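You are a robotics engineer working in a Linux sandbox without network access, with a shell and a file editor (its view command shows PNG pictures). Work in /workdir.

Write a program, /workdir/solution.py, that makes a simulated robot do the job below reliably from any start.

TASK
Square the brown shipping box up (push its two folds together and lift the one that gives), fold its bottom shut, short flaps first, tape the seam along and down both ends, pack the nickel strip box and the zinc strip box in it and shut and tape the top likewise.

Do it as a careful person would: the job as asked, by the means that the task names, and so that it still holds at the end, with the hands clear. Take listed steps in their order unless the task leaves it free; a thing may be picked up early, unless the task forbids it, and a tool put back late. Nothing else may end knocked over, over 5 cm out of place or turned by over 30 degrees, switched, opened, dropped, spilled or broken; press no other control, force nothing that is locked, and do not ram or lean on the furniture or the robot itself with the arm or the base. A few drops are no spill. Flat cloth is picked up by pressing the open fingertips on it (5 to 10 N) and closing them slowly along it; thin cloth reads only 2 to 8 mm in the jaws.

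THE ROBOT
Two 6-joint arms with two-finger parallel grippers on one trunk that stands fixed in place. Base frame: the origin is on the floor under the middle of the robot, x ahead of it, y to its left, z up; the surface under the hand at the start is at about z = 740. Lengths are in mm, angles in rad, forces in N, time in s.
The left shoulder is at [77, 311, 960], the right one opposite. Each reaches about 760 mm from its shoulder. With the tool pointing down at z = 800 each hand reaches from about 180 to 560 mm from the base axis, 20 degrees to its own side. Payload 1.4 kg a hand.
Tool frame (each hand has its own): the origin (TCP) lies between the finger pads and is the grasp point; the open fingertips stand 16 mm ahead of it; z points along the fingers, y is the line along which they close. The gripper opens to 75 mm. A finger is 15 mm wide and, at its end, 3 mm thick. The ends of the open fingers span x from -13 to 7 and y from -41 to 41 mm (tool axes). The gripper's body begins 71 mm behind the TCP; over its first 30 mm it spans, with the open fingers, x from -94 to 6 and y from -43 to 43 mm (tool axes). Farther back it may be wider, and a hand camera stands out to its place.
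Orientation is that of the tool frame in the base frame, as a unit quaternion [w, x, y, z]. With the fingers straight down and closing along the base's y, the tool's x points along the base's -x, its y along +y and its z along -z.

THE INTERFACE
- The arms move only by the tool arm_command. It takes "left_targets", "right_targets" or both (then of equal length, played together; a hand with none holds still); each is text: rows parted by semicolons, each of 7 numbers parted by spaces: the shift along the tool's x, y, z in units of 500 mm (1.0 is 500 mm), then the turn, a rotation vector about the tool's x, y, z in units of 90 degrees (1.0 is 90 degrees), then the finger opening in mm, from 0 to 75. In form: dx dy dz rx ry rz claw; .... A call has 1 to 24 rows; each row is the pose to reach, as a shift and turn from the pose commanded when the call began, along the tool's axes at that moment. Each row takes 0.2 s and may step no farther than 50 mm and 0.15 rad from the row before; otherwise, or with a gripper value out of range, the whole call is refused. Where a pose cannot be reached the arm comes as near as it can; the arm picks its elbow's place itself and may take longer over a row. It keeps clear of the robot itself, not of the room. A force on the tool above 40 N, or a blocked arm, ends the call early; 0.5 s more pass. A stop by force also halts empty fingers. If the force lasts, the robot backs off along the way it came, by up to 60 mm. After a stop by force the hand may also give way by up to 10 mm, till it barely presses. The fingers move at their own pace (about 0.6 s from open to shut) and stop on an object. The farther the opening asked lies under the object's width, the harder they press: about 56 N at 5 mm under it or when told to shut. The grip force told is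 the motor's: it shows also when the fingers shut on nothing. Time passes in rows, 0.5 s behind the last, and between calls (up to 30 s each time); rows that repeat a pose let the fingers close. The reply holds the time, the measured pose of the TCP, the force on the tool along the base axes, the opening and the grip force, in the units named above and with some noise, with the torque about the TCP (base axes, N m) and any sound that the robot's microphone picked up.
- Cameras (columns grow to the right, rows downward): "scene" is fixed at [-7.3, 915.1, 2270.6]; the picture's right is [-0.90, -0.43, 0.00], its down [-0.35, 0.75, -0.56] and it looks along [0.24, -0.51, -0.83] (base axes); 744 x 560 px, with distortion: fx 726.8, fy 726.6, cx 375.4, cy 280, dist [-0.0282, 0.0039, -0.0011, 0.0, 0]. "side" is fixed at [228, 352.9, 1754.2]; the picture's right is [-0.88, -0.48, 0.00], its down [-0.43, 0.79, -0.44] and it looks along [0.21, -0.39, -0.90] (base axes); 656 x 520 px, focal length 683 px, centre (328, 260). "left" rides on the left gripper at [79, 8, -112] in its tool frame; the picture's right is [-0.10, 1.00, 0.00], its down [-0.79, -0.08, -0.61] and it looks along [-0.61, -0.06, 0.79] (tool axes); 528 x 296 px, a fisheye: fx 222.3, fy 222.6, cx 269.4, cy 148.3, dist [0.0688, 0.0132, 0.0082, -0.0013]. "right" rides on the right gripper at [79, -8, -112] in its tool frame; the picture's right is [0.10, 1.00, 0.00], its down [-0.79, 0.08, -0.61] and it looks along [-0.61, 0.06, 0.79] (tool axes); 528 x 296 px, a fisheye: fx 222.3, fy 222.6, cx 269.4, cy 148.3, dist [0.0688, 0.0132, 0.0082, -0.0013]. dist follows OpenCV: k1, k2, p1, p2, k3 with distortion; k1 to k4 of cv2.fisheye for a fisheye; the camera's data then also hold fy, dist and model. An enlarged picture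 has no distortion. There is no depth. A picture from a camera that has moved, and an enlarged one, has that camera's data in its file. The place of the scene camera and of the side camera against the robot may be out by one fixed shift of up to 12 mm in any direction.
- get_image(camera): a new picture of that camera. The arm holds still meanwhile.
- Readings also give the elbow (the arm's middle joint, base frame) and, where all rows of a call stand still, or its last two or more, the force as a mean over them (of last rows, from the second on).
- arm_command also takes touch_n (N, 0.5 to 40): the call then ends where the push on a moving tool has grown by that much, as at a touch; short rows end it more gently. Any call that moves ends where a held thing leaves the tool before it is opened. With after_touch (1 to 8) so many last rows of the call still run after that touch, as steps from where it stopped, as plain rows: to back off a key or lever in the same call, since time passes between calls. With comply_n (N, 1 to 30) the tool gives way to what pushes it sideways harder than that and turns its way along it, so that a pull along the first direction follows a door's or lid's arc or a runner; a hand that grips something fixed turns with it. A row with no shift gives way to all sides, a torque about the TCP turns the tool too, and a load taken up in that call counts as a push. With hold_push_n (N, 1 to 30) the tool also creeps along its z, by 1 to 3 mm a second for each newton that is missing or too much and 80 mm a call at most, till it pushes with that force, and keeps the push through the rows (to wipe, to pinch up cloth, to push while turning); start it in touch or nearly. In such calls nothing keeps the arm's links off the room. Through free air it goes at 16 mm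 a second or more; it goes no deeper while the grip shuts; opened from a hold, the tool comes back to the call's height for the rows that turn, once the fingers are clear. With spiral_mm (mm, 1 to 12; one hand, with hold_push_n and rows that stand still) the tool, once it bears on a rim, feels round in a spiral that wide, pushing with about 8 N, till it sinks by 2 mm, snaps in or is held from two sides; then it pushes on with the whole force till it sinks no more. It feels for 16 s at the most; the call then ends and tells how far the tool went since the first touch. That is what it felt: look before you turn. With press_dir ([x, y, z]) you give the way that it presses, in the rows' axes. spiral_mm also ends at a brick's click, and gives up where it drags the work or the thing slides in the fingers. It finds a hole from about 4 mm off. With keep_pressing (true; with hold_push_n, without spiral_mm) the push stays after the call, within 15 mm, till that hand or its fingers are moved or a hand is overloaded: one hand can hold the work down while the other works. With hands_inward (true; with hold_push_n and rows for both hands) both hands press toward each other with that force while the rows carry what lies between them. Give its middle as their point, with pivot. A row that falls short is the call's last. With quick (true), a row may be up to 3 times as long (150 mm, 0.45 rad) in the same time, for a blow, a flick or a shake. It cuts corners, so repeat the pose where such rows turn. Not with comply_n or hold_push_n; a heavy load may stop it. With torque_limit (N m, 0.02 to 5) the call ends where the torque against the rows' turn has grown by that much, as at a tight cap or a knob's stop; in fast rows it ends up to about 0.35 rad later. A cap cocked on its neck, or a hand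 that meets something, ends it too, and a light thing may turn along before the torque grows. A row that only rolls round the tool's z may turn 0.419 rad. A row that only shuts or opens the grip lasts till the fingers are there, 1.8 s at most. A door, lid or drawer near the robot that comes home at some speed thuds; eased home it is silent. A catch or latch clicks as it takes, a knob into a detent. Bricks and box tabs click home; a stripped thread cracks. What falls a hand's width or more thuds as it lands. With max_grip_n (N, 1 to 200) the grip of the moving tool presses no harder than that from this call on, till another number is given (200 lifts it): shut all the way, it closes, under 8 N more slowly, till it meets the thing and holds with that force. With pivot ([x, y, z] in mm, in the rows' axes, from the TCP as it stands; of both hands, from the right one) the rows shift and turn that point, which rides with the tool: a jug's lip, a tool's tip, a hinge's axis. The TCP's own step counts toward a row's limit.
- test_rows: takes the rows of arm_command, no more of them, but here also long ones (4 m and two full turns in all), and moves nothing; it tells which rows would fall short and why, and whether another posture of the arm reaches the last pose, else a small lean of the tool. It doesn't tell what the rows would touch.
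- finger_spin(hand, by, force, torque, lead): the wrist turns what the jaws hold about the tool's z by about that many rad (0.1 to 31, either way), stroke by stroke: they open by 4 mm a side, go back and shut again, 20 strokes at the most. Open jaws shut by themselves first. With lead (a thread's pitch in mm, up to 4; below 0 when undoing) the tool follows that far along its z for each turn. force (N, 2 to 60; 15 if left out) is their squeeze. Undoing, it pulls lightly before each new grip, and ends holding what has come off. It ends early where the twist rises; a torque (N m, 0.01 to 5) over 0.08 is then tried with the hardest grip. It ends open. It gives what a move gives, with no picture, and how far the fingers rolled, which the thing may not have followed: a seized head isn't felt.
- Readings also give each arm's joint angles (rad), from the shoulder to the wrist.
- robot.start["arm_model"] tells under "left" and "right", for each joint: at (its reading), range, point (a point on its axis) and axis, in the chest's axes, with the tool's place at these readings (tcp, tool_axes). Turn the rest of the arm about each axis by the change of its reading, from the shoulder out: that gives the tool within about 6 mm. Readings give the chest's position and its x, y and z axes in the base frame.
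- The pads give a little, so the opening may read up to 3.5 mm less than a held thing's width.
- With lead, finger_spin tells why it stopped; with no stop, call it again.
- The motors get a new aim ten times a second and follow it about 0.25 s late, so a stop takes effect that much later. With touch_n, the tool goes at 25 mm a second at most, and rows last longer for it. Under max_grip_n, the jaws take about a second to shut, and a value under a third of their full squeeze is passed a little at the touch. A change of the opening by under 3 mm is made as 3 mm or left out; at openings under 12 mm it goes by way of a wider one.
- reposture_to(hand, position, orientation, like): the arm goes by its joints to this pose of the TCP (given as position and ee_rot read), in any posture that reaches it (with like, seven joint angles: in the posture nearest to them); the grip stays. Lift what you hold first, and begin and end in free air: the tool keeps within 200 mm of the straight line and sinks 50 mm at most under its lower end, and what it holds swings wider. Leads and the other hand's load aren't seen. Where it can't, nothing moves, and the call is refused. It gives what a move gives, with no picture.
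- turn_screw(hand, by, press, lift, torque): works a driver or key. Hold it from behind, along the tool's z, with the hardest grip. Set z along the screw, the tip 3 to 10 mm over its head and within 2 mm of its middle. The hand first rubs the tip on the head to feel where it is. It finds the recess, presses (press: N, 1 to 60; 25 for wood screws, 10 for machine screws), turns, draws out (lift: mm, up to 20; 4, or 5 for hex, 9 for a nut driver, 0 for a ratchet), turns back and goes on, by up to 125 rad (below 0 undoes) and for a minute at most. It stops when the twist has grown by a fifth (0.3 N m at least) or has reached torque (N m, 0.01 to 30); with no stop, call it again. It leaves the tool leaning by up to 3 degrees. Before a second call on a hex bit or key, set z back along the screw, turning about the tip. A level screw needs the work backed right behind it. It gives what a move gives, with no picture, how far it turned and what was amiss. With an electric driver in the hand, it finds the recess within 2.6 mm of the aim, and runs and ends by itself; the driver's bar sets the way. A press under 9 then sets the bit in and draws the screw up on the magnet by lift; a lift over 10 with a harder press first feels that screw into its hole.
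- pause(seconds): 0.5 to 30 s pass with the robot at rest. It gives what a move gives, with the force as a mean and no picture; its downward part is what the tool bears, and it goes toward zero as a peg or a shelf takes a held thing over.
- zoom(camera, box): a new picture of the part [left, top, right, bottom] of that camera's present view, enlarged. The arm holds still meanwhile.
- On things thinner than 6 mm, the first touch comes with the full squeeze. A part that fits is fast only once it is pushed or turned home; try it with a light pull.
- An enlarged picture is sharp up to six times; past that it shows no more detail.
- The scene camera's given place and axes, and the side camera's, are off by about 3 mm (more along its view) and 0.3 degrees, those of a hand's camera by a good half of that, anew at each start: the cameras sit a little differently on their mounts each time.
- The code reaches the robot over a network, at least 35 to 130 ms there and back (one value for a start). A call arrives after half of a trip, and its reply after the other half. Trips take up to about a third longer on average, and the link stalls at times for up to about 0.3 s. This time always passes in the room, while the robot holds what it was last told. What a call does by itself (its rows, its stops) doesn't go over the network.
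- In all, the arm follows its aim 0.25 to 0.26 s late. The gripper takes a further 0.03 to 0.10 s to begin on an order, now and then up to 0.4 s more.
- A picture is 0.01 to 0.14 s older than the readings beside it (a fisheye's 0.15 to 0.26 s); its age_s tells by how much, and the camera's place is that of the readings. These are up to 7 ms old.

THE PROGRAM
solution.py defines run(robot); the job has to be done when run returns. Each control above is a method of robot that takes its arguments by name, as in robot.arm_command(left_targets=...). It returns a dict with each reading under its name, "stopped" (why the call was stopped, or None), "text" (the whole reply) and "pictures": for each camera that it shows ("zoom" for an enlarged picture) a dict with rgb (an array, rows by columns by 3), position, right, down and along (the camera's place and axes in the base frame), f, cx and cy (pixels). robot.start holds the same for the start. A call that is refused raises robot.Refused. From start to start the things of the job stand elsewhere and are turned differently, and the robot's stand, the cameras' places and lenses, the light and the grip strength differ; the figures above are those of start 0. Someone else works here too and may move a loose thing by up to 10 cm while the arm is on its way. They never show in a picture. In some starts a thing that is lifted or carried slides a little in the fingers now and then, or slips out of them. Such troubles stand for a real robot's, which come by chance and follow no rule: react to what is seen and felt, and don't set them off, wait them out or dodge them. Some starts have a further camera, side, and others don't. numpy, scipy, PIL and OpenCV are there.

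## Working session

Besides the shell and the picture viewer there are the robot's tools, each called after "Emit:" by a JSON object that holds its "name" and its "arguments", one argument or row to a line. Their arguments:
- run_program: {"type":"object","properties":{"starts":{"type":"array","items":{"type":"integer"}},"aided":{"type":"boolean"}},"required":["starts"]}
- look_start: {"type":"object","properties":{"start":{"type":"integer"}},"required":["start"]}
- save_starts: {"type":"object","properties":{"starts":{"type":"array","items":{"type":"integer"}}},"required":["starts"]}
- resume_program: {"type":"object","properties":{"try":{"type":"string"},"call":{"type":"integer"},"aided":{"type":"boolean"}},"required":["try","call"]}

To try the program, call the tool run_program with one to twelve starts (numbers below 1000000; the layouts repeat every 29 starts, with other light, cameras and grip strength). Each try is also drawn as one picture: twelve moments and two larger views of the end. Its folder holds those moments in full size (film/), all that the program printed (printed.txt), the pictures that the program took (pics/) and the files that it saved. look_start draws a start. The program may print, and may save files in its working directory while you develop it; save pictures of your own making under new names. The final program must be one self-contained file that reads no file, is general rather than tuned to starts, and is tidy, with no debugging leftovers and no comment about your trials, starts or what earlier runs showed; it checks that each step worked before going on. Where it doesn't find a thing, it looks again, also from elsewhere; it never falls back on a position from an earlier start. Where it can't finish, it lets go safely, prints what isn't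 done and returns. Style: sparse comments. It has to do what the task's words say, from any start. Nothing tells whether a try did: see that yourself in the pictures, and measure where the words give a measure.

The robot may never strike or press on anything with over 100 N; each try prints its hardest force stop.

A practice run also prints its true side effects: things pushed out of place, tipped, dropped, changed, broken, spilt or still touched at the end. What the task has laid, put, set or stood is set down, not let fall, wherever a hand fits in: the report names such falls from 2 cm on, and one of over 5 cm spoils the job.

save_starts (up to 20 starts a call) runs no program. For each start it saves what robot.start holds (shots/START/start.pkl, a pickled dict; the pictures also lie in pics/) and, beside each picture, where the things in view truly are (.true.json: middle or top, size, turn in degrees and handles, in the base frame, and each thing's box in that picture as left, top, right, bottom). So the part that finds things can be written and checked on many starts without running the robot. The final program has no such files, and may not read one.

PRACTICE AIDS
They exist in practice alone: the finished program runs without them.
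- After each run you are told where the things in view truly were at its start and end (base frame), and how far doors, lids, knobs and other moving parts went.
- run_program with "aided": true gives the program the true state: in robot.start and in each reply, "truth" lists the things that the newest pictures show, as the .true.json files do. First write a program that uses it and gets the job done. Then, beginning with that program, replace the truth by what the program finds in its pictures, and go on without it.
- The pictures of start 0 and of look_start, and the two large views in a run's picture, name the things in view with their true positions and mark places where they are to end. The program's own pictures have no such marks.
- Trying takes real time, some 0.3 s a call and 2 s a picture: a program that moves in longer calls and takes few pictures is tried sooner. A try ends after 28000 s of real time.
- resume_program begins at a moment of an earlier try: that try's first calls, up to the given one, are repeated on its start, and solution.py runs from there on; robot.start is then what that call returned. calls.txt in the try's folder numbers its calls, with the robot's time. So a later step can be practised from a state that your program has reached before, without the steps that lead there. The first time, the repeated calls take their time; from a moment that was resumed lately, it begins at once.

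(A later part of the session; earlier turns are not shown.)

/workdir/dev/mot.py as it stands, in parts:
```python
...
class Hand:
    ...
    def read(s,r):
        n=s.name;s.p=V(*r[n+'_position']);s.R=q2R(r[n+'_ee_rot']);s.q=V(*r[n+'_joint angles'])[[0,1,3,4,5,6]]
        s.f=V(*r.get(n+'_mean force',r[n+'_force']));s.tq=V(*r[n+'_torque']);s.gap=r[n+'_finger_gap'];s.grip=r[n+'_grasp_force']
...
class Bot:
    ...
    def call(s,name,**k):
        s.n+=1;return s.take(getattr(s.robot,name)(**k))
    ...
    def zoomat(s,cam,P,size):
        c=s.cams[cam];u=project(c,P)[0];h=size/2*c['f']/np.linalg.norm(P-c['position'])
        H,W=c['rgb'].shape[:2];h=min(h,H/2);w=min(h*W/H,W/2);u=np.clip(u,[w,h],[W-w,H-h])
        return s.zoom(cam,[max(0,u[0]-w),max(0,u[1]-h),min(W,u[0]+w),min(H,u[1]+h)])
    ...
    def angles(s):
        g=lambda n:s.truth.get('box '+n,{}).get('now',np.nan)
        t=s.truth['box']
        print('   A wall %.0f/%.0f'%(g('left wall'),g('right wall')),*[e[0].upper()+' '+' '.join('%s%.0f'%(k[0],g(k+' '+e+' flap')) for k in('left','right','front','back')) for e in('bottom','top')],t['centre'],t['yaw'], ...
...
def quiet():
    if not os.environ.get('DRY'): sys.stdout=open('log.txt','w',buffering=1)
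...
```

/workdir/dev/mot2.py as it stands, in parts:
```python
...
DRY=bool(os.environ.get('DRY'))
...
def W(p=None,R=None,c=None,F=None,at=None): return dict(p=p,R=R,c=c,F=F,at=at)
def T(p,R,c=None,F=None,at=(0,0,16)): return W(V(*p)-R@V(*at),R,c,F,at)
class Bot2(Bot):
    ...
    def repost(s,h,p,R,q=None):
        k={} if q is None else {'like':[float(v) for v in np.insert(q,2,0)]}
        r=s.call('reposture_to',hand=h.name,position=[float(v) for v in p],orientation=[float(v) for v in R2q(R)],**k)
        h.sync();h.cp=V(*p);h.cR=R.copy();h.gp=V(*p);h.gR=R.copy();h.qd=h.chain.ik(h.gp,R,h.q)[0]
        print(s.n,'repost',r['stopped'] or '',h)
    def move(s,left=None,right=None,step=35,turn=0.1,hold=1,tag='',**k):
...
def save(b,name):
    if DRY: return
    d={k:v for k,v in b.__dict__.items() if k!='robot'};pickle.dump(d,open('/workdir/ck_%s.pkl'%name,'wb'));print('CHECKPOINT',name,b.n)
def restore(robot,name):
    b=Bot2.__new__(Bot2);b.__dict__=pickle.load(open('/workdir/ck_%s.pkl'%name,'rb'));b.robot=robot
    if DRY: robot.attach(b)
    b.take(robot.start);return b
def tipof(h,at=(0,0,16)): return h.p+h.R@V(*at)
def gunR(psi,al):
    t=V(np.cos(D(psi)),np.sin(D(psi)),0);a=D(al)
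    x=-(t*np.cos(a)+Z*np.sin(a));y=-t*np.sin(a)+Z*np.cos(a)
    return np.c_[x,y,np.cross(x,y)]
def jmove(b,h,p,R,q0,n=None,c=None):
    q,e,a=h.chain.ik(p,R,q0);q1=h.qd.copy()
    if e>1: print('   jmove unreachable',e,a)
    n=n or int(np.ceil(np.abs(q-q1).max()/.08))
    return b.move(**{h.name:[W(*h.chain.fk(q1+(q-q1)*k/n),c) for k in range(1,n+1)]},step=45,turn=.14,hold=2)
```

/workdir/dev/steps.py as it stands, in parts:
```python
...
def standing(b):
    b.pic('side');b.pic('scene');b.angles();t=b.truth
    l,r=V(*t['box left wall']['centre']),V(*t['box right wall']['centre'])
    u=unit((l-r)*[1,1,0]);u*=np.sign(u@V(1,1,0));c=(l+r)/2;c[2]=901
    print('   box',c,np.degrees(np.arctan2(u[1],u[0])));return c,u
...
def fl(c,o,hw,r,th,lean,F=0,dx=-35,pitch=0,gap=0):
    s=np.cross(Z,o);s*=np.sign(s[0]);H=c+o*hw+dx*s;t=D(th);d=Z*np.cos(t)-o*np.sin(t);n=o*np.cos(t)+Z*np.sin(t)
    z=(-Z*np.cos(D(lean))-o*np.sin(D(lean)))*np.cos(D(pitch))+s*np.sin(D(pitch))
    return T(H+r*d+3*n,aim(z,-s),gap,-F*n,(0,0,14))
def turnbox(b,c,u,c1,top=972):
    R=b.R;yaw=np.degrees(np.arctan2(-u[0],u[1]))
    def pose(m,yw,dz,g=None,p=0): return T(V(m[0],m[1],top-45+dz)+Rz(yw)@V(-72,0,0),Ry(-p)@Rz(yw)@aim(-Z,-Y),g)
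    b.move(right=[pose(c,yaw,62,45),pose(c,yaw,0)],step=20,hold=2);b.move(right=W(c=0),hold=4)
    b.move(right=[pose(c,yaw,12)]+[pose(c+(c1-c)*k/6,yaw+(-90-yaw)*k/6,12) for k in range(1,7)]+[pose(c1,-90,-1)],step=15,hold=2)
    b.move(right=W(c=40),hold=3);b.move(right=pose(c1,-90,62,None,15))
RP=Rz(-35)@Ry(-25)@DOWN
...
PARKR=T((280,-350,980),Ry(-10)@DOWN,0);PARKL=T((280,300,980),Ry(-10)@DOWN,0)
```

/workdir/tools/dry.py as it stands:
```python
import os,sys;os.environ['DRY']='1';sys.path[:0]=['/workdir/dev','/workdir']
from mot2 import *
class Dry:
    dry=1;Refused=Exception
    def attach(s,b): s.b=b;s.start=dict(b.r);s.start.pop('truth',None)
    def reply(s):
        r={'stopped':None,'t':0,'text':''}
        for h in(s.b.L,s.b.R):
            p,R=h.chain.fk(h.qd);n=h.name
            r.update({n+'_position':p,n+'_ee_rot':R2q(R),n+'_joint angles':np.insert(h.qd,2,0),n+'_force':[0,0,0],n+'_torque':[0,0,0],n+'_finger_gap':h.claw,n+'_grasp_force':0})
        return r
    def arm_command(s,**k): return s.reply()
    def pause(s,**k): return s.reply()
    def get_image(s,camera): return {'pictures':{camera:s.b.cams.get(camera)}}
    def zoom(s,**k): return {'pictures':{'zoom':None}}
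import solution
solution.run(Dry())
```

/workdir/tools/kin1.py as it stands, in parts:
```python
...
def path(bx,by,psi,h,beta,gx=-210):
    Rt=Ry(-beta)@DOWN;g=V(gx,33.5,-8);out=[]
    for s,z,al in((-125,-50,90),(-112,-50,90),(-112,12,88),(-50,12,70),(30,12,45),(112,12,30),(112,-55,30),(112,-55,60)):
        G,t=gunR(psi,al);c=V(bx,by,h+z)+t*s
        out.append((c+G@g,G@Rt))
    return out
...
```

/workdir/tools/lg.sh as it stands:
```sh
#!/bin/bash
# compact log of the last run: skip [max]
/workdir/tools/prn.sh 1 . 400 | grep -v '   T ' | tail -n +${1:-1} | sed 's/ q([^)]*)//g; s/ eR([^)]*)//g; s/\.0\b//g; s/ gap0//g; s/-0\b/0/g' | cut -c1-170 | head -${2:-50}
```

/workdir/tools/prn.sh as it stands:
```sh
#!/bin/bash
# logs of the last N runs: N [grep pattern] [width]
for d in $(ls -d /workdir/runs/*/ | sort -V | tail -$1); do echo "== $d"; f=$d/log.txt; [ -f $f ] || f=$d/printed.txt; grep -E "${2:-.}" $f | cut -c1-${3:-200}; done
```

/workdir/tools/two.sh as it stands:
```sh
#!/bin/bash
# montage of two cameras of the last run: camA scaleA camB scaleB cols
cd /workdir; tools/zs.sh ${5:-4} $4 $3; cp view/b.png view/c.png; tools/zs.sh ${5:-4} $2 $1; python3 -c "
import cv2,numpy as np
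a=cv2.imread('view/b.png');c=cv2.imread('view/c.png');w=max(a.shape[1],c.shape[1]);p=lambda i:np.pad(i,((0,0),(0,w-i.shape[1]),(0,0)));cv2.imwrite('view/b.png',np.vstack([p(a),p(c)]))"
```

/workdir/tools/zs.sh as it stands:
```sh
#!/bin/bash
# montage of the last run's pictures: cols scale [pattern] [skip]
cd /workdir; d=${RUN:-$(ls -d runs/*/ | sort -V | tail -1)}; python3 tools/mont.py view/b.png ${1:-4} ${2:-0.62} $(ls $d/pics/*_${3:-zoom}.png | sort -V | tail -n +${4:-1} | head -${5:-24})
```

```bash
cd /workdir; tools/lg.sh 1 70; tools/two.sh zoom 1.3 left 0.7 3
```

```text
== /workdir/runs/044_start26/
110  l p(293,132,1013) e(3,3,0) f(0,-1,-3) r p(289,-190,1011) e(-1,-1,-1) f(-3,1,-2)  
111  l p(298,299,962) e(-2,-1,-4) f(1,0,1) r p(392,-499,914) e(-2,1,-1) f(-4,3,0) gap75  
   A wall 87/87 B l80 r78 f0 b-1 T l0 r0 f-1 b2 [255, -22, 856] -94 90
   box [326.5 -30.5 901. ] 85.77400182204154
116  r p(297,-250,1004) e(0,0,-1) f(0,0,-3) gap75  
117  r p(252,-26,945) e(-2,0,2) f(1,2,2) gap45  
118  r p(252,-26,943) e(-2,-1,0) f(1,2,3) gap3  
119  r p(390,-58,947) e(0,0,5) f(3,2,1) gap3  
120  r p(389,-58,944) e(-1,0,2) f(2,2,1) gap40  
121  r p(385,-59,1001) e(-1,-1,-4) f(5,2,2) gap40  
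122  r p(276,-351,996) e(-1,-1,1) f(3,-1,2)  
   A wall 87/87 B l80 r77 f-1 b-1 T l0 r0 f0 b1 [404, -63, 856] 179 90
   box [ 400.  -134.5  901. ] -1.4040272191042868
CHECKPOINT i 124
125  l p(398,5,986) e(-3,1,-1) f(-4,2,-1) r p(394,-275,987) e(0,-2,-1) f(-5,2,-1)  
126  l p(398,-38,973) e(-2,1,0) f(-4,3,-1) r p(394,-231,968) e(-2,-1,-4) f(4,-2,0)  
127  l p(405,-66,964) e(6,14,-2) f(-4,13,2) r p(397,-203,959) e(0,-14,-7) f(4,-11,4)  
   A wall 90/90 B l80 r78 f14 b15 T l0 r0 f0 b1 [407, -62, 856] 177 90
130  l p(413,-59,925) e(15,40,-17) f(1,13,10) r p(402,-205,928) e(6,-35,-14) f(-2,-15,10)  
   A wall 90/90 B l80 r78 f1 b15 T l0 r0 f2 b-1 [407, -59, 856] 177 90
133  l p(413,-58,922) e(15,44,6) f(-1,18,21) r p(403,-209,910) e(7,-43,-6) f(-2,-19,20)  
   A wall 90/90 B l80 r78 f1 b3 T l0 r0 f2 b-1 [407, -59, 856] 177 90
136  l p(400,-49,974) e(1,1,-7) f(4,-3,0) r p(396,-219,981) e(1,0,0) f(-4,2,-2)  
   A wall 90/90 B l80 r77 f1 b3 T l0 r0 f-1 b0 [397, -62, 856] -174 90
139  l p(353,-74,1004) e(-1,-3,2) f(-3,4,-4) gap75 r p(278,-349,996) e(0,1,0) f(3,-1,2)  
140  l p(348,-115,913) e(-6,16,-5) f(3,-3,16) gap75  
   A wall 90/90 B l79 r110 f3 b3 T l0 r0 f-1 b1 [404, -97, 856] 179 90
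CHECKPOINT j 142
```

View /workdir/view/b.png

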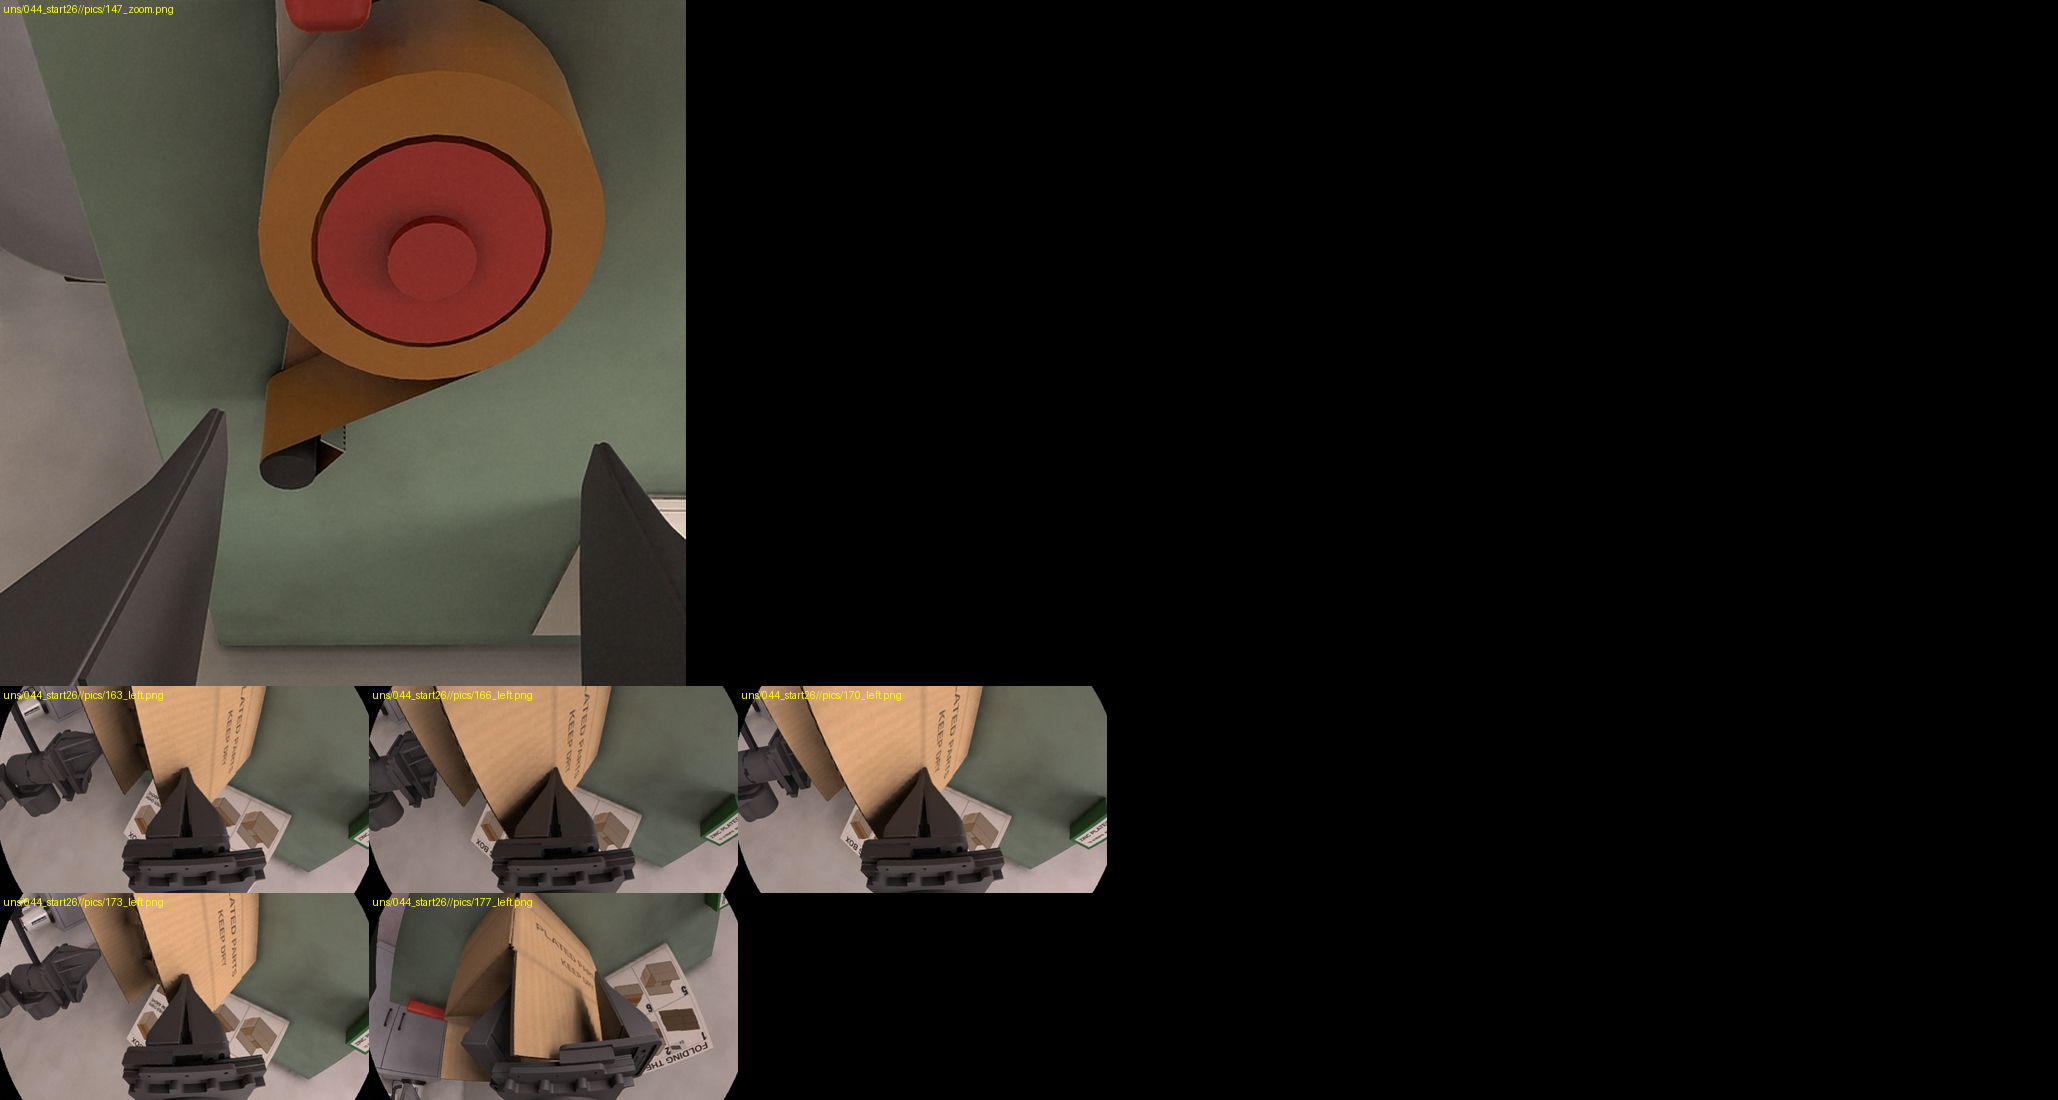

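```bash
cd /workdir; cat > solution.py <<'E'
import sys;sys.path.insert(0,'/workdir/dev')
from steps import *
def run(robot):
    quiet();b=restore(robot,'e');L,R=b.L,b.R
    c=V(316.5,-31,898);u=Rz(-2)@Y
    def look(p=0):
        if p: b.pic('left')
        b.pic('side');b.angles()
    def go(seq,**k): b.move(left=[fl(c,u,102,*s) for s in seq],right=[fl(c,-u,102,*s) for s in seq],**k)
    b.verbose=False
    go([(95,-35,35)]);go([(66,-25,35),(62,-10,35)],step=15)
    go([(60,0,35),(60,15,35,2),(60,30,35,3),(60,45,35,3.5),(60,60,35,4)],step=8)
    for top,n in((123,1),(123,1),(123,2),(123,4),(140,1)):
        go([(56,t,30,4) for t in(75,90)]+[(52,t,22,5) for t in(105,top)],step=8);look()
        for _ in range(n): b.call('pause',seconds=30)
        look()
        go([(52,t,25,0) for t in(120,100,80,60)],step=15);look()
    b.call('pause',seconds=30);look()
    go([(52,30,25,0),(100,0,25,0)]);b.verbose=True
    b.move(left=PARKL,right=T((300,-250,990),Ry(-10)@DOWN))
    c,u=standing(b)
    if DRY: c,u=V(326,-31,901),Y
    turnbox(b,c,u,V(385,-130,901))
    b.move(right=PARKR);c,u=standing(b)
    if DRY: c,u=V(390,-130,901),X
    c[2]=902;v=np.cross(Z,u);save(b,'i')
    def go(seq,**k): b.move(left=[fl(c,v,72,*s,dx=0,pitch=10) for s in seq],right=[fl(c,-v,72,*s,dx=0,pitch=10) for s in seq],**k)
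    go([(95,-35,45,0)]);go([(66,-25,45,0),(62,-10,45,0)],step=15)
    go([(60,0,45,0),(60,15,45,3),(60,30,45,4)],step=6);look(1)
    go([(58,45,45,5),(55,60,45,5)],step=6);look(1)
    go([(52,75,45,6),(50,88,45,6)],step=6);look(1)
    go([(52,t,45,0) for t in(80,60,40)]+[(70,0,45,0)],step=15);look(1)
    b.move(right=PARKR,left=T(c+V(-40,60,85),RP,75,at=aP))
    b.move(left=[T(c+V(-40,0,60),RP,75,at=aP),T(c+V(-40,0,45),RP,75,-2*Z,at=aP),T(c+V(-40,0,2),RP,75,-14*Z,at=aP)],step=8,hold=2);look(1)
    save(b,'j')
E
python3 tools/dry.py | grep -E '!|rror'
```

```text
(no output)
```

Emit:
{"name": "resume_program", "arguments": {
  "try": "042_start26",
  "call": 87,
  "aided": true
}}

```text
start 26: the program ran to its end; ended at 521 s after 69 calls; force stops 0; side effects: ct carton right bottom is still touched; ct carton front bottom is still touched; picture: runs/045_start26/film.png
truly, at the start (base frame, mm): brown shipping box middle [350.0, -105.0, 742.0], turned -90.0 degrees; nickel strip box middle [361.0, 136.0, 758.0], turned 115.0 degrees; brown shipping box inside top [310.0, -105.0, 813.0], turned -90.0 degrees; zinc strip box middle [473.0, 180.0, 758.0], turned 133.0 degrees; brown shipping box left bottom flap middle [273.0, -75.0, 748.0], turned to 0.0 degrees (shut 90.0, open 0.0); brown shipping box front bottom flap middle [269.0, -105.0, 742.0], turned to 0.0 degrees (shut 90.0, open 0.0); brown shipping box left wall middle [350.0, -75.0, 748.0], turned to 2.0 degrees (shut 90.0, open 0.0); brown shipping box back bottom flap middle [269.0, -245.0, 751.0], turned to 0.0 degrees (shut 90.0, open 0.0); brown shipping box back wall middle [350.0, -245.0, 751.0], turned to 178.0 degrees (shut 90.0, open 0.0); brown shipping box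 left top flap middle [427.0, -75.0, 748.0], turned to 0.0 degrees (shut 90.0, open 0.0); brown shipping box front top flap middle [431.0, -105.0, 742.0], turned to 0.0 degrees (shut 90.0, open 0.0); brown shipping box right bottom flap middle [273.0, -275.0, 744.0], turned to -0.0 degrees (shut 90.0, open 0.0); brown shipping box right wall middle [350.0, -275.0, 744.0], turned to 2.0 degrees (shut 90.0, open 0.0); brown shipping box back top flap middle [431.0, -245.0, 751.0], turned to 0.0 degrees (shut 90.0, open 0.0); brown shipping box right top flap middle [428.0, -275.0, 744.0], turned to -0.0 degrees (shut 90.0, open 0.0); red tape gun middle [389.0, -488.0, 769.0], turned 5.0 degrees
truly, at the end (base frame, mm): brown shipping box middle [395.0, -101.0, 856.0], turned 178.0 degrees; nickel strip box middle [246.0, 212.0, 758.0], turned 180.0 degrees; zinc strip box middle [519.0, 223.0, 758.0], turned 179.0 degrees; brown shipping box front bottom flap middle [395.0, -104.0, 938.0], turned to 4.9 degrees (shut 90.0, open 0.0); brown shipping box right bottom flap middle [321.0, -172.0, 885.0], turned to 112.5 degrees (shut 90.0, open 0.0); brown shipping box right wall middle [288.0, -169.0, 856.0], turned to 87.4 degrees (shut 90.0, open 0.0); brown shipping box back bottom flap middle [385.0, -218.0, 927.0], turned to 46.1 degrees (shut 90.0, open 0.0); brown shipping box left bottom flap middle [456.0, -173.0, 899.0], turned to 88.7 degrees (shut 90.0, open 0.0); brown shipping box front top flap middle [395.0, -101.0, 775.0], turned to -0.4 degrees (shut 90.0, open 0.0); brown shipping box back wall middle [385.0, -244.0, 857.0], turned to 92.6 degrees (shut 90.0, open 0.0); brown shipping box right top flap middle [288.0, -169.0, 779.0], turned to -0.0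 degrees (shut 90.0, open 0.0); brown shipping box back top flap middle [385.0, -244.0, 775.0], turned to 0.9 degrees (shut 90.0, open 0.0); brown shipping box left top flap middle [492.0, -176.0, 779.0], turned to -0.0 degrees (shut 90.0, open 0.0); red tape gun middle [389.0, -488.0, 769.0], turned 5.0 degrees; box leaflet middle [714.0, -135.0, 873.0], turned -90.0 degrees
truly, parts that move: brown shipping box left bottom flap turns from 90 (shut) to 0 (open) degrees: 0 at the start, 0 to 146.5 on the way, 88.7 at the end; brown shipping box front bottom flap turns from 90 (shut) to 0 (open) degrees: 0 at the start, -0.4 to 15.9 on the way, 4.9 at the end; brown shipping box left wall turns from 90 (shut) to 0 (open) degrees: 2 at the start, 2 to 87.5 on the way, 87.4 at the end; brown shipping box back bottom flap turns from 90 (shut) to 0 (open) degrees: 0 at the start, -1.4 to 90.3 on the way, 46.1 at the end; brown shipping box back wall turns from 90 (shut) to 0 (open) degrees: 178 at the start, 92.5 to 178 on the way, 92.6 at the end; brown shipping box left top flap turns from 90 (shut) to 0 (open) degrees: 0 at the start, 0 to 0 on the way, -0 at the end; brown shipping box front top flap turns from 90 (shut) to 0 (open) degrees: 0 at the start, -11.9 to 1.9 on the way, -0.4 at the end; brown shipping box right bottom flap turns from 90 (shut) to 0 (open) degrees: -0 at the start, -0 to 146 on the way, 112.5 at the end
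```

```bash
cd /workdir; tools/lg.sh 1 70 | sed 's/ T l[-0-9]* r[-0-9]* f[-0-9]* b[-0-9]*//'
```

```text
== /workdir/runs/045_start26/
   A wall 87/87 B l146 r141 f0 b-1 [244, -26, 856] -92 90
   A wall 87/87 B l146 r144 f0 b-1 [245, -26, 856] -92 90
   A wall 87/87 B l89 r87 f0 b-1 [250, -25, 856] -93 90
   A wall 87/87 B l146 r145 f0 b-1 [250, -25, 856] -92 90
   A wall 87/87 B l146 r144 f0 b-1 [251, -25, 856] -92 90
   A wall 87/87 B l89 r88 f0 b-1 [256, -23, 856] -93 90
   A wall 87/87 B l146 r145 f0 b-1 [255, -24, 856] -93 90
   A wall 87/87 B l146 r145 f0 b-1 [256, -24, 856] -93 90
   A wall 87/87 B l91 r91 f0 b-1 [261, -23, 856] -94 90
   A wall 87/87 B l146 r146 f0 b-1 [259, -23, 856] -94 90
   A wall 87/87 B l145 r145 f0 b-1 [261, -23, 856] -94 90
   A wall 87/87 B l89 r88 f0 b-1 [265, -22, 856] -95 90
   A wall 87/87 B l143 r142 f0 b-1 [265, -22, 856] -95 90
   A wall 87/87 B l143 r142 f0 b-1 [265, -22, 856] -95 90
   A wall 87/87 B l90 r91 f0 b-1 [269, -19, 856] -96 90
   A wall 87/87 B l90 r91 f0 b-1 [269, -19, 856] -96 90
128  l p(274,300,994) e(-3,0,-2) f(2,2,2) r p(294,-248,1005) e(-3,2,-1) f(2,2,2)  
   A wall 87/87 B l90 r91 f0 b-1 [269, -19, 856] -96 90
   box [341.  -29.5 901. ] 84.37325428485929
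  ! 131 CLIPPED right x1 1 (269,-22,1005) (57,28,65,89,89,-29)
131  r p(266,-22,942) e(-3,1,-1) f(2,3,1) gap45  
132  r p(267,-21,942) e(-3,1,-1) f(2,4,2) gap3  
133  r p(383,-58,942) e(-2,0,0) f(4,3,3) gap3  
134  r p(384,-58,939) e(-1,0,-3) f(5,3,2) gap40  
135  r p(379,-59,1002) e(-1,-1,-2) f(4,2,2) gap40  
136  r p(275,-351,995) e(-2,-1,-1) f(3,0,2)  
   A wall 87/87 B l88 r88 f0 b-1 [397, -65, 856] 179 90
   box [ 392.5 -137.   901. ] -1.1288347966606405
CHECKPOINT i 138
139  l p(392,3,986) e(-1,1,-1) f(-3,2,-2) r p(387,-276,986) e(-1,0,-1) f(-4,2,-2)  
140  l p(392,-41,972) e(0,1,0) f(-4,3,-1) r p(387,-230,970) e(-1,2,-2) f(4,-2,0)  
141  l p(394,-72,963) e(3,11,-2) f(-4,10,1) r p(390,-200,959) e(1,-9,-7) f(4,-8,3)  
   A wall 87/87 B l88 r88 f16 b24 [398, -67, 856] 179 90
144  l p(395,-76,926) e(5,26,-16) f(2,9,8) r p(388,-183,932) e(-1,-10,-10) f(-1,-6,5)  
   A wall 87/87 B l88 r89 f3 b69 [399, -78, 856] 177 90
147  l p(395,-84,922) e(4,21,5) f(-1,10,16) r p(388,-180,911) e(-2,-11,-6) f(1,-7,12)  
   A wall 87/87 B l90 r90 f3 b90 [398, -88, 855] 177 90
150  l p(394,-51,975) e(2,1,-6) f(2,-4,0) r p(389,-222,979) e(1,0,-3) f(-3,2,-2)  
   A wall 87/87 B l89 r89 f3 b46 [396, -101, 856] 178 90
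153  l p(346,-75,1004) e(-1,-2,2) f(-4,6,-3) gap75 r p(277,-350,996) e(0,0,0) f(4,1,2)  
154  l p(336,-119,912) e(-11,15,-6) f(3,-3,16) gap75  
   A wall 87/87 B l89 r112 f5 b46 [395, -101, 856] 178 90
CHECKPOINT j 156
```

```bash
cd /workdir; cat > solution.py <<'E'
import sys;sys.path.insert(0,'/workdir/dev')
from steps import *
def run(robot):
    quiet();b=restore(robot,'i');L,R=b.L,b.R
    if not DRY: b.repost(L,PARKL['p'],PARKL['R']);b.repost(R,PARKR['p'],PARKR['R'])
    def look(p=0):
        if p: b.pic('left')
        b.pic('side');b.angles()
        print('     tips',*[ii([72-abs((tipof(h)-c)@v),tipof(h)[2]-902]) for h in(L,R)])
    c,u=standing(b)
    if DRY: c,u=V(390,-130,901),X
    c[2]=902;v=np.cross(Z,u)
    def go(seq,**k): b.move(left=[fl(c,v,72,*s,dx=0,pitch=10) for s in seq],right=[fl(c,-v,72,*s,dx=0,pitch=10) for s in seq],**k)
    go([(95,-35,45,0)]);go([(68,-25,45,0),(64,-10,45,0)],step=15)
    go([(62,0,45,0),(62,15,45,5)],step=6);look()
    for F in(8,12,16,20):
        go([(62,20,45,F)],step=6,hold=3);look()
        if not DRY and b.truth['box front bottom flap']['now']>24: break
    go([(60,35,45,8),(58,45,45,7)],step=6);look()
    go([(55,60,45,7)],step=6);look()
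    go([(52,75,45,6),(50,88,45,6)],step=6);look(1)
    go([(52,t,45,0) for t in(80,60,40)]+[(70,0,45,0)],step=15);look(1)
    b.move(right=PARKR,left=T(c+V(-40,60,85),RP,75,at=aP))
    b.move(left=[T(c+V(-40,0,60),RP,75,at=aP),T(c+V(-40,0,45),RP,75,-2*Z,at=aP),T(c+V(-40,0,2),RP,75,-14*Z,at=aP)],step=8,hold=2);look(1)
    save(b,'j')
E
python3 tools/dry.py | grep -E '!|rror'
```

```text
(no output)
```

Emit:
{"name": "resume_program", "arguments": {
  "try": "044_start26",
  "call": 124,
  "aided": true
}}

```text
start 26: the program ran to its end; ended at 239 s after 30 calls; force stops 0; side effects: ct carton right bottom is still touched; ct carton front bottom is still touched; picture: runs/046_start26/film.png
truly, at the start (base frame, mm): brown shipping box middle [350.0, -105.0, 742.0], turned -90.0 degrees; nickel strip box middle [361.0, 136.0, 758.0], turned 115.0 degrees; brown shipping box inside top [310.0, -105.0, 813.0], turned -90.0 degrees; zinc strip box middle [473.0, 180.0, 758.0], turned 133.0 degrees; brown shipping box left bottom flap middle [273.0, -75.0, 748.0], turned to 0.0 degrees (shut 90.0, open 0.0); brown shipping box front bottom flap middle [269.0, -105.0, 742.0], turned to 0.0 degrees (shut 90.0, open 0.0); brown shipping box left wall middle [350.0, -75.0, 748.0], turned to 2.0 degrees (shut 90.0, open 0.0); brown shipping box back bottom flap middle [269.0, -245.0, 751.0], turned to 0.0 degrees (shut 90.0, open 0.0); brown shipping box back wall middle [350.0, -245.0, 751.0], turned to 178.0 degrees (shut 90.0, open 0.0); brown shipping box left top flap middle [427.0, -75.0, 748.0], turned to 0.0 degrees (shut 90.0, open 0.0); brown shipping box front top flap middle [431.0, -105.0, 742.0], turned to 0.0 degrees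 (shut 90.0, open 0.0); brown shipping box right bottom flap middle [273.0, -275.0, 744.0], turned to -0.0 degrees (shut 90.0, open 0.0); brown shipping box right wall middle [350.0, -275.0, 744.0], turned to 2.0 degrees (shut 90.0, open 0.0); brown shipping box back top flap middle [431.0, -245.0, 751.0], turned to 0.0 degrees (shut 90.0, open 0.0); brown shipping box right top flap middle [428.0, -275.0, 744.0], turned to -0.0 degrees (shut 90.0, open 0.0); red tape gun middle [389.0, -488.0, 769.0], turned 5.0 degrees
truly, at the end (base frame, mm): brown shipping box middle [400.0, -93.0, 857.0], turned -175.0 degrees; nickel strip box middle [246.0, 212.0, 758.0], turned 180.0 degrees; zinc strip box middle [519.0, 223.0, 758.0], turned 179.0 degrees; brown shipping box front bottom flap middle [400.0, -99.0, 937.0], turned to 10.1 degrees (shut 90.0, open 0.0); brown shipping box right bottom flap middle [336.0, -171.0, 882.0], turned to 116.2 degrees (shut 90.0, open 0.0); brown shipping box right wall middle [304.0, -174.0, 856.0], turned to 89.2 degrees (shut 90.0, open 0.0); brown shipping box left bottom flap middle [472.0, -157.0, 905.0], turned to 79.3 degrees (shut 90.0, open 0.0); brown shipping box front top flap middle [400.0, -93.0, 775.0], turned to -0.2 degrees (shut 90.0, open 0.0); brown shipping box back bottom flap middle [411.0, -231.0, 938.0], turned to 6.9 degrees (shut 90.0, open 0.0); brown shipping box back wall middle [412.0, -236.0, 857.0], turned to 90.8 degrees (shut 90.0, open 0.0); brown shipping box right top flap middle [305.0, -174.0, 779.0], turned to -0.0 degrees (shut 90.0, open 0.0); brown shipping box left wall middle [507.0, -155.0, 857.0], turned to 89.2 degrees (shut 90.0, open 0.0); brown shipping box back top flap middle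 [412.0, -235.0, 775.0], turned to 0.8 degrees (shut 90.0, open 0.0); red tape gun middle [389.0, -488.0, 769.0], turned 5.0 degrees; box leaflet middle [714.0, -135.0, 873.0], turned -90.0 degrees
truly, parts that move: brown shipping box left bottom flap turns from 90 (shut) to 0 (open) degrees: 0 at the start, 0 to 80.7 on the way, 79.3 at the end; brown shipping box front bottom flap turns from 90 (shut) to 0 (open) degrees: 0 at the start, -1.2 to 18.5 on the way, 10.1 at the end; brown shipping box left wall turns from 90 (shut) to 0 (open) degrees: 2 at the start, 2 to 90.6 on the way, 89.2 at the end; brown shipping box back bottom flap turns from 90 (shut) to 0 (open) degrees: 0 at the start, -1.3 to 18.9 on the way, 6.9 at the end; brown shipping box back wall turns from 90 (shut) to 0 (open) degrees: 178 at the start, 89.4 to 178 on the way, 90.8 at the end; brown shipping box left top flap turns from 90 (shut) to 0 (open) degrees: 0 at the start, 0 to 0 on the way, -0 at the end; brown shipping box front top flap turns from 90 (shut) to 0 (open) degrees: 0 at the start, -0.7 to 1.5 on the way, -0.2 at the end; brown shipping box right bottom flap turns from 90 (shut) to 0 (open) degrees: -0 at the start, -0 to 116.2 on the way, 116.2 at the end
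```

```bash
cd /workdir; tools/lg.sh 1 70 | sed 's/ T l[-0-9]* r[-0-9]* f[-0-9]* b[-0-9]*//'
```

```text
== /workdir/runs/046_start26/
139 repost  l p(278,299,1000) e(1,-1,5) f(1,0,2)
140 repost  r p(276,-350,996) e(-1,0,0) f(0,0,0)
   A wall 87/87 B l80 r77 f-1 b-1 [404, -63, 856] 179 90
   box [ 400.  -134.5  901. ] -1.4040272191042868
143  l p(399,5,987) e(-2,1,-1) f(-3,2,-1) r p(392,-274,986) e(-2,-1,-2) f(-4,2,-2)  
144  l p(397,-38,976) e(-3,1,1) f(-4,3,-1) r p(394,-230,972) e(-1,0,-3) f(4,-3,2)  
145  l p(397,-65,973) e(-2,1,0) f(-5,9,0) r p(395,-205,968) e(-1,-2,-5) f(5,-7,2)  
   A wall 90/90 B l80 r78 f12 b12 [405, -62, 856] 178 90
     tips (14,60) (12,54)
147  l p(397,-69,972) e(-2,2,1) f(-5,13,2) r p(394,-202,966) e(-2,-4,-6) f(4,-11,3)  
   A wall 90/90 B l80 r78 f14 b15 [406, -63, 856] 178 90
     tips (17,58) (16,52)
149  l p(397,-70,972) e(-2,1,1) f(-4,15,4) r p(394,-200,965) e(-2,-2,-6) f(4,-13,5)  
   A wall 90/90 B l80 r78 f15 b16 [406, -63, 856] 178 90
     tips (18,59) (18,52)
151  l p(397,-72,972) e(-3,-1,1) f(-5,18,5) r p(394,-199,965) e(-2,-1,-6) f(3,-15,3)  
   A wall 90/90 B l80 r79 f16 b17 [406, -63, 856] 178 90
     tips (21,58) (19,52)
153  l p(396,-74,971) e(-3,-3,0) f(-2,20,6) r p(394,-197,965) e(-2,1,-6) f(4,-18,5)  
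   A wall 90/90 B l80 r80 f18 b18 [406, -63, 856] 178 90
     tips (23,58) (21,52)
155  l p(408,-67,946) e(9,24,-9) f(-4,16,7) r p(398,-202,948) e(1,-25,-7) f(1,-15,9)  
   A wall 90/90 B l81 r81 f18 b19 [406, -63, 856] 178 90
     tips (15,32) (14,34)
157  l p(408,-61,925) e(10,38,-17) f(1,14,12) r p(401,-207,927) e(5,-37,-15) f(-2,-16,10)  
   A wall 90/90 B l81 r80 f7 b18 [406, -61, 856] 178 90
     tips (7,10) (9,12)
159  l p(408,-59,922) e(10,43,6) f(-2,17,23) r p(403,-210,911) e(6,-44,-6) f(-1,-21,20)  
   A wall 90/90 B l80 r78 f7 b7 [406, -60, 856] 178 90
     tips (6,8) (5,-4)
162  l p(399,-49,975) e(-1,1,-7) f(2,-2,-1) r p(395,-218,979) e(0,1,-3) f(-4,3,-2)  
   A wall 91/91 B l79 r77 f6 b7 [397, -58, 856] -175 90
     tips (-3,61) (0,66)
165  l p(353,-74,1004) e(-1,-3,2) f(-4,6,-2) gap75 r p(276,-349,996) e(-1,1,0) f(3,0,1)  
166  l p(345,-117,911) e(-10,14,-7) f(3,-4,15) gap75  
   A wall 89/89 B l79 r116 f10 b7 [400, -93, 857] -175 90
     tips (59,-6) (-146,78)
CHECKPOINT j 168
```

```bash
cd /workdir; python3 - <<'E'
s=open('solution.py').read()
i=s.index("    for F in(8");j=s.index("    go([(60,35")
s=s[:i]+'''    go([(62,20,45,12)],step=6,hold=3);look()
    for w in(5,5,10,10,30,30):
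        b.call('pause',seconds=w);look()
        if not DRY and b.truth['box front bottom flap']['now']>27: break
'''+s[j:]
open('solution.py','w').write(s)
E
python3 tools/dry.py | grep -E '!|rror'
```

```text
(no output)
```

Emit:
{"name": "resume_program", "arguments": {
  "try": "044_start26",
  "call": 124,
  "aided": true
}}

```text
start 26: the program ran to its end; ended at 267 s after 32 calls; force stops 0; side effects: ct carton back bottom is still touched; ct carton right bottom is still touched; ct carton front bottom is still touched; picture: runs/047_start26/film.png
truly, at the start (base frame, mm): brown shipping box middle [350.0, -105.0, 742.0], turned -90.0 degrees; nickel strip box middle [361.0, 136.0, 758.0], turned 115.0 degrees; brown shipping box inside top [310.0, -105.0, 813.0], turned -90.0 degrees; zinc strip box middle [473.0, 180.0, 758.0], turned 133.0 degrees; brown shipping box left bottom flap middle [273.0, -75.0, 748.0], turned to 0.0 degrees (shut 90.0, open 0.0); brown shipping box front bottom flap middle [269.0, -105.0, 742.0], turned to 0.0 degrees (shut 90.0, open 0.0); brown shipping box left wall middle [350.0, -75.0, 748.0], turned to 2.0 degrees (shut 90.0, open 0.0); brown shipping box back bottom flap middle [269.0, -245.0, 751.0], turned to 0.0 degrees (shut 90.0, open 0.0); brown shipping box back wall middle [350.0, -245.0, 751.0], turned to 178.0 degrees (shut 90.0, open 0.0); brown shipping box left top flap middle [427.0, -75.0, 748.0], turned to 0.0 degrees (shut 90.0, open 0.0); brown shipping box front top flap middle [431.0, -105.0, 742.0], turned to 0.0 degrees (shut 90.0, open 0.0); brown shipping box right bottom flap middle [273.0, -275.0, 744.0], turned to -0.0 degrees (shut 90.0, open 0.0); brown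 shipping box right wall middle [350.0, -275.0, 744.0], turned to 2.0 degrees (shut 90.0, open 0.0); brown shipping box back top flap middle [431.0, -245.0, 751.0], turned to 0.0 degrees (shut 90.0, open 0.0); brown shipping box right top flap middle [428.0, -275.0, 744.0], turned to -0.0 degrees (shut 90.0, open 0.0); red tape gun middle [389.0, -488.0, 769.0], turned 5.0 degrees
truly, at the end (base frame, mm): brown shipping box middle [400.0, -70.0, 856.0], turned 179.0 degrees; nickel strip box middle [246.0, 212.0, 758.0], turned 180.0 degrees; brown shipping box inside top [399.0, -142.0, 896.0], turned 179.0 degrees; zinc strip box middle [519.0, 223.0, 758.0], turned 179.0 degrees; brown shipping box right bottom flap middle [332.0, -141.0, 898.0], turned to 90.2 degrees (shut 90.0, open 0.0); brown shipping box front bottom flap middle [400.0, -99.0, 923.0], turned to 54.2 degrees (shut 90.0, open 0.0); brown shipping box back bottom flap middle [396.0, -178.0, 902.0], turned to 90.3 degrees (shut 90.0, open 0.0); brown shipping box right wall middle [296.0, -141.0, 856.0], turned to 89.0 degrees (shut 90.0, open 0.0); brown shipping box left bottom flap middle [464.0, -143.0, 898.0], turned to 90.0 degrees (shut 90.0, open 0.0); brown shipping box back wall middle [396.0, -214.0, 856.0], turned to 91.0 degrees (shut 90.0, open 0.0); brown shipping box right top flap middle [296.0, -140.0, 779.0], turned to -0.0 degrees (shut 90.0, open 0.0); brown shipping box front top flap middle [400.0, -70.0, 775.0], turned to -0.2 degrees (shut 90.0, open 0.0); brown shipping box back top flap middle [396.0, -213.0, 775.0], turned to 1.7 degrees (shut 90.0, open 0.0); brown shipping box left top flap middle [500.0, -144.0, 779.0], turned to -0.0 degrees (shut 90.0, open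 0.0); red tape gun middle [389.0, -488.0, 769.0], turned 5.0 degrees; box leaflet middle [714.0, -135.0, 873.0], turned -90.0 degrees
truly, parts that move: brown shipping box left bottom flap turns from 90 (shut) to 0 (open) degrees: 0 at the start, 0 to 90 on the way, 90 at the end; brown shipping box front bottom flap turns from 90 (shut) to 0 (open) degrees: 0 at the start, -1.2 to 90.3 on the way, 54.2 at the end; brown shipping box left wall turns from 90 (shut) to 0 (open) degrees: 2 at the start, 2 to 90 on the way, 90 at the end; brown shipping box back bottom flap turns from 90 (shut) to 0 (open) degrees: 0 at the start, -1.3 to 90.3 on the way, 90.3 at the end; brown shipping box back wall turns from 90 (shut) to 0 (open) degrees: 178 at the start, 90 to 178 on the way, 91 at the end; brown shipping box left top flap turns from 90 (shut) to 0 (open) degrees: 0 at the start, 0 to 0 on the way, -0 at the end; brown shipping box front top flap turns from 90 (shut) to 0 (open) degrees: 0 at the start, -3.4 to 0 on the way, -0.2 at the end; brown shipping box right bottom flap turns from 90 (shut) to 0 (open) degrees: -0 at the start, -0 to 90.2 on the way, 90.2 at the end
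```

```bash
cd /workdir; tools/lg.sh 8 70 | sed 's/ T l[-0-9]* r[-0-9]* f[-0-9]* b[-0-9]*//'
```

```text
145  l p(394,-66,973) e(-2,1,1) f(-4,9,0) r p(390,-206,968) e(-1,-2,-4) f(4,-7,2)  
   A wall 89/89 B l80 r78 f12 b12 [406, -63, 856] 178 90
     tips (14,60) (12,55)
147  l p(393,-70,972) e(-3,2,1) f(-5,16,4) r p(389,-200,966) e(-2,-2,-5) f(4,-13,4)  
   A wall 90/90 B l80 r78 f15 b16 [406, -64, 856] 177 90
     tips (18,59) (18,53)
   A wall 90/90 B l80 r80 f17 b18 [406, -64, 856] 177 90
     tips (20,58) (20,53)
   A wall 90/90 B l81 r81 f20 b20 [406, -64, 856] 177 90
     tips (22,58) (22,53)
   A wall 90/90 B l83 r83 f25 b25 [406, -65, 856] 177 90
     tips (27,57) (27,55)
   A wall 90/90 B l84 r84 f27 b27 [406, -66, 856] 177 90
     tips (30,57) (28,54)
157  l p(392,-93,960) e(-3,0,5) f(-3,7,6) r p(386,-175,955) e(-6,3,0) f(1,-5,6)  
   A wall 90/90 B l86 r86 f46 b45 [406, -66, 856] 177 90
     tips (41,46) (44,42)
159  l p(391,-104,944) e(-4,-4,2) f(0,2,9) r p(386,-165,939) e(-6,6,-3) f(2,-2,7)  
   A wall 90/90 B l88 r88 f69 b63 [406, -67, 856] 177 90
     tips (52,31) (54,26)
161  l p(391,-109,926) e(-4,-6,10) f(1,1,11) r p(386,-165,911) e(-6,3,-5) f(0,2,6)  
   A wall 90/90 B l90 r90 f90 b90 [406, -70, 856] 177 90
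     tips (58,14) (54,-2)
164  l p(397,-51,974) e(0,0,-8) f(3,-2,0) r p(391,-220,981) e(0,0,-1) f(-4,2,-2)  
   A wall 90/90 B l86 r86 f47 b46 [408, -68, 856] 177 90
     tips (-1,61) (-2,68)
167  l p(350,-74,1003) e(-1,-3,2) f(-4,5,-4) gap75 r p(278,-349,996) e(1,1,0) f(2,0,1)  
168  l p(344,-119,924) e(-7,13,6) f(1,-1,17) gap75  
   A wall 90/89 B l90 r90 f54 b90 [400, -70, 856] 179 90
     tips (61,7) (-146,77)
CHECKPOINT j 170
```

```bash
cd /workdir; cat >> dev/steps.py <<'E'
BETA=15
GRT=Ry(-BETA)@DOWN;GP=V(-195,33.5,-8);GAT=GRT.T@-GP
def takegun(b):
    R=b.R;g=b.truth['red tape gun'];G=Rz(g['yaw']);C=V(*g['centre'])+G@V(141.5,-50.5,0);P=C+G@GP
    b.move(right=[W(P-G@GRT[:,2]*90,G@GRT,60)]);b.move(right=W(P),step=15,hold=2)
    b.move(right=W(c=0),hold=4)
    R.mass=.45;R.com=GRT.T@(V(-110,55,0)-GP)
    b.move(right=W(P+180*Z),step=15,hold=2)
    return P,G
def gunpose(c,u,s,z,al,F=(0,0),dy=0):
    psi=np.degrees(np.arctan2(-u[1],-u[0]))
    return T(c-u*s+Z*z+dy*np.cross(Z,u),gunR(psi,al)@GRT,at=GAT,F=-u*F[0]-Z*F[1])
E
cat > solution.py <<'E'
import sys;sys.path.insert(0,'/workdir/dev')
from steps import *
def run(robot):
    quiet();b=restore(robot,'j');L,R=b.L,b.R
    c=V(398,-142,904);u=Rz(-1)@X
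    def look(p=1):
        if p:
            b.pic('left');b.pic('side')
            if not DRY: b.zoomat('side',c+60*u,300)
        b.pic('scene');b.angles();print('     roller',ii(tipof(R,GAT)-c),[k for k in b.truth if 'tape' in k])
    h=c-50*u
    b.move(left=[W(F=0*Z),T(h+70*Z,RP,75,0*Z,aP)],step=15,hold=2)
    b.move(left=[T(h+25*Z,RP,75,0*Z,aP),T(h+10*Z,RP,75,-7*Z,aP),T(h,RP,75,-15*Z,aP)],step=8,hold=2);look(0)
    takegun(b)
    w=gunpose(c,u,-135,20,80);jmove(b,R,w['p'],w['R'],D(V(0,40,60,70,30,90)))
    save(b,'k')
    def go(seq,**k): b.move(right=[gunpose(c,u,*s) for s in seq],step=8,hold=2,**k);look()
    go([(-135,-45,85)])
    go([(-117,-45,85),(-115,-45,85,(4,0))])
    go([(-115,-5,85,(4,0))])
    go([(-111,8,82,(3,3)),(-103,12,80,(0,5)),(-70,12,72,(0,5))])
    go([(-20,12,65,(0,5))])
    save(b,'l')
E
python3 tools/dry.py | grep -E '!|rror'
```

```text
(no output)
```

Emit:
{"name": "resume_program", "arguments": {
  "try": "047_start26",
  "call": 170,
  "aided": true
}}

```text
refused: call: 1 to 156 in that try
```

```bash
cd /workdir; tools/lg.sh 1 70 | sed 's/ T l[-0-9]* r[-0-9]* f[-0-9]* b[-0-9]*//'; tools/two.sh zoom 0.6 left 0.75 5
```

```text
== /workdir/runs/047_start26/
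139 repost  l p(278,299,1000) e(1,-1,5) f(1,0,2)
140 repost  r p(276,-350,996) e(-1,0,0) f(0,0,0)
   A wall 87/87 B l80 r77 f-1 b-1 [404, -63, 856] 179 90
   box [ 396.  -135.5  901. ] -2.0454084888872277
143  l p(396,4,986) e(-3,1,-2) f(-4,3,-1) r p(386,-275,986) e(-2,-1,-1) f(-4,2,-2)  
144  l p(395,-39,976) e(-2,1,2) f(-4,3,-1) r p(388,-232,972) e(-2,0,-3) f(4,-3,1)  
145  l p(394,-66,973) e(-2,1,1) f(-4,9,0) r p(390,-206,968) e(-1,-2,-4) f(4,-7,2)  
   A wall 89/89 B l80 r78 f12 b12 [406, -63, 856] 178 90
     tips (14,60) (12,55)
147  l p(393,-70,972) e(-3,2,1) f(-5,16,4) r p(389,-200,966) e(-2,-2,-5) f(4,-13,4)  
   A wall 90/90 B l80 r78 f15 b16 [406, -64, 856] 177 90
     tips (18,59) (18,53)
   A wall 90/90 B l80 r80 f17 b18 [406, -64, 856] 177 90
     tips (20,58) (20,53)
   A wall 90/90 B l81 r81 f20 b20 [406, -64, 856] 177 90
     tips (22,58) (22,53)
   A wall 90/90 B l83 r83 f25 b25 [406, -65, 856] 177 90
     tips (27,57) (27,55)
   A wall 90/90 B l84 r84 f27 b27 [406, -66, 856] 177 90
     tips (30,57) (28,54)
157  l p(392,-93,960) e(-3,0,5) f(-3,7,6) r p(386,-175,955) e(-6,3,0) f(1,-5,6)  
   A wall 90/90 B l86 r86 f46 b45 [406, -66, 856] 177 90
     tips (41,46) (44,42)
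159  l p(391,-104,944) e(-4,-4,2) f(0,2,9) r p(386,-165,939) e(-6,6,-3) f(2,-2,7)  
   A wall 90/90 B l88 r88 f69 b63 [406, -67, 856] 177 90
     tips (52,31) (54,26)
161  l p(391,-109,926) e(-4,-6,10) f(1,1,11) r p(386,-165,911) e(-6,3,-5) f(0,2,6)  
   A wall 90/90 B l90 r90 f90 b90 [406, -70, 856] 177 90
     tips (58,14) (54,-2)
164  l p(397,-51,974) e(0,0,-8) f(3,-2,0) r p(391,-220,981) e(0,0,-1) f(-4,2,-2)  
   A wall 90/90 B l86 r86 f47 b46 [408, -68, 856] 177 90
     tips (-1,61) (-2,68)
167  l p(350,-74,1003) e(-1,-3,2) f(-4,5,-4) gap75 r p(278,-349,996) e(1,1,0) f(2,0,1)  
168  l p(344,-119,924) e(-7,13,6) f(1,-1,17) gap75  
   A wall 90/89 B l90 r90 f54 b90 [400, -70, 856] 179 90
     tips (61,7) (-146,77)
CHECKPOINT j 170ls: cannot access 'runs/047_start26//pics/*_zoom.png': No such file or directory
Traceback (most recent call last):
  File "/workdir/tools/mont.py", line 18, in <module>
    mont(sys.argv[4:],out,cols,None,sc)
    ~~~~^^^^^^^^^^^^^^^^^^^^^^^^^^^^^^^
  File "/workdir/tools/mont.py", line 11, in mont
    w=max(i.width for i in ims);h=max(i.height for i in ims)
ValueError: max() iterable argument is empty
```

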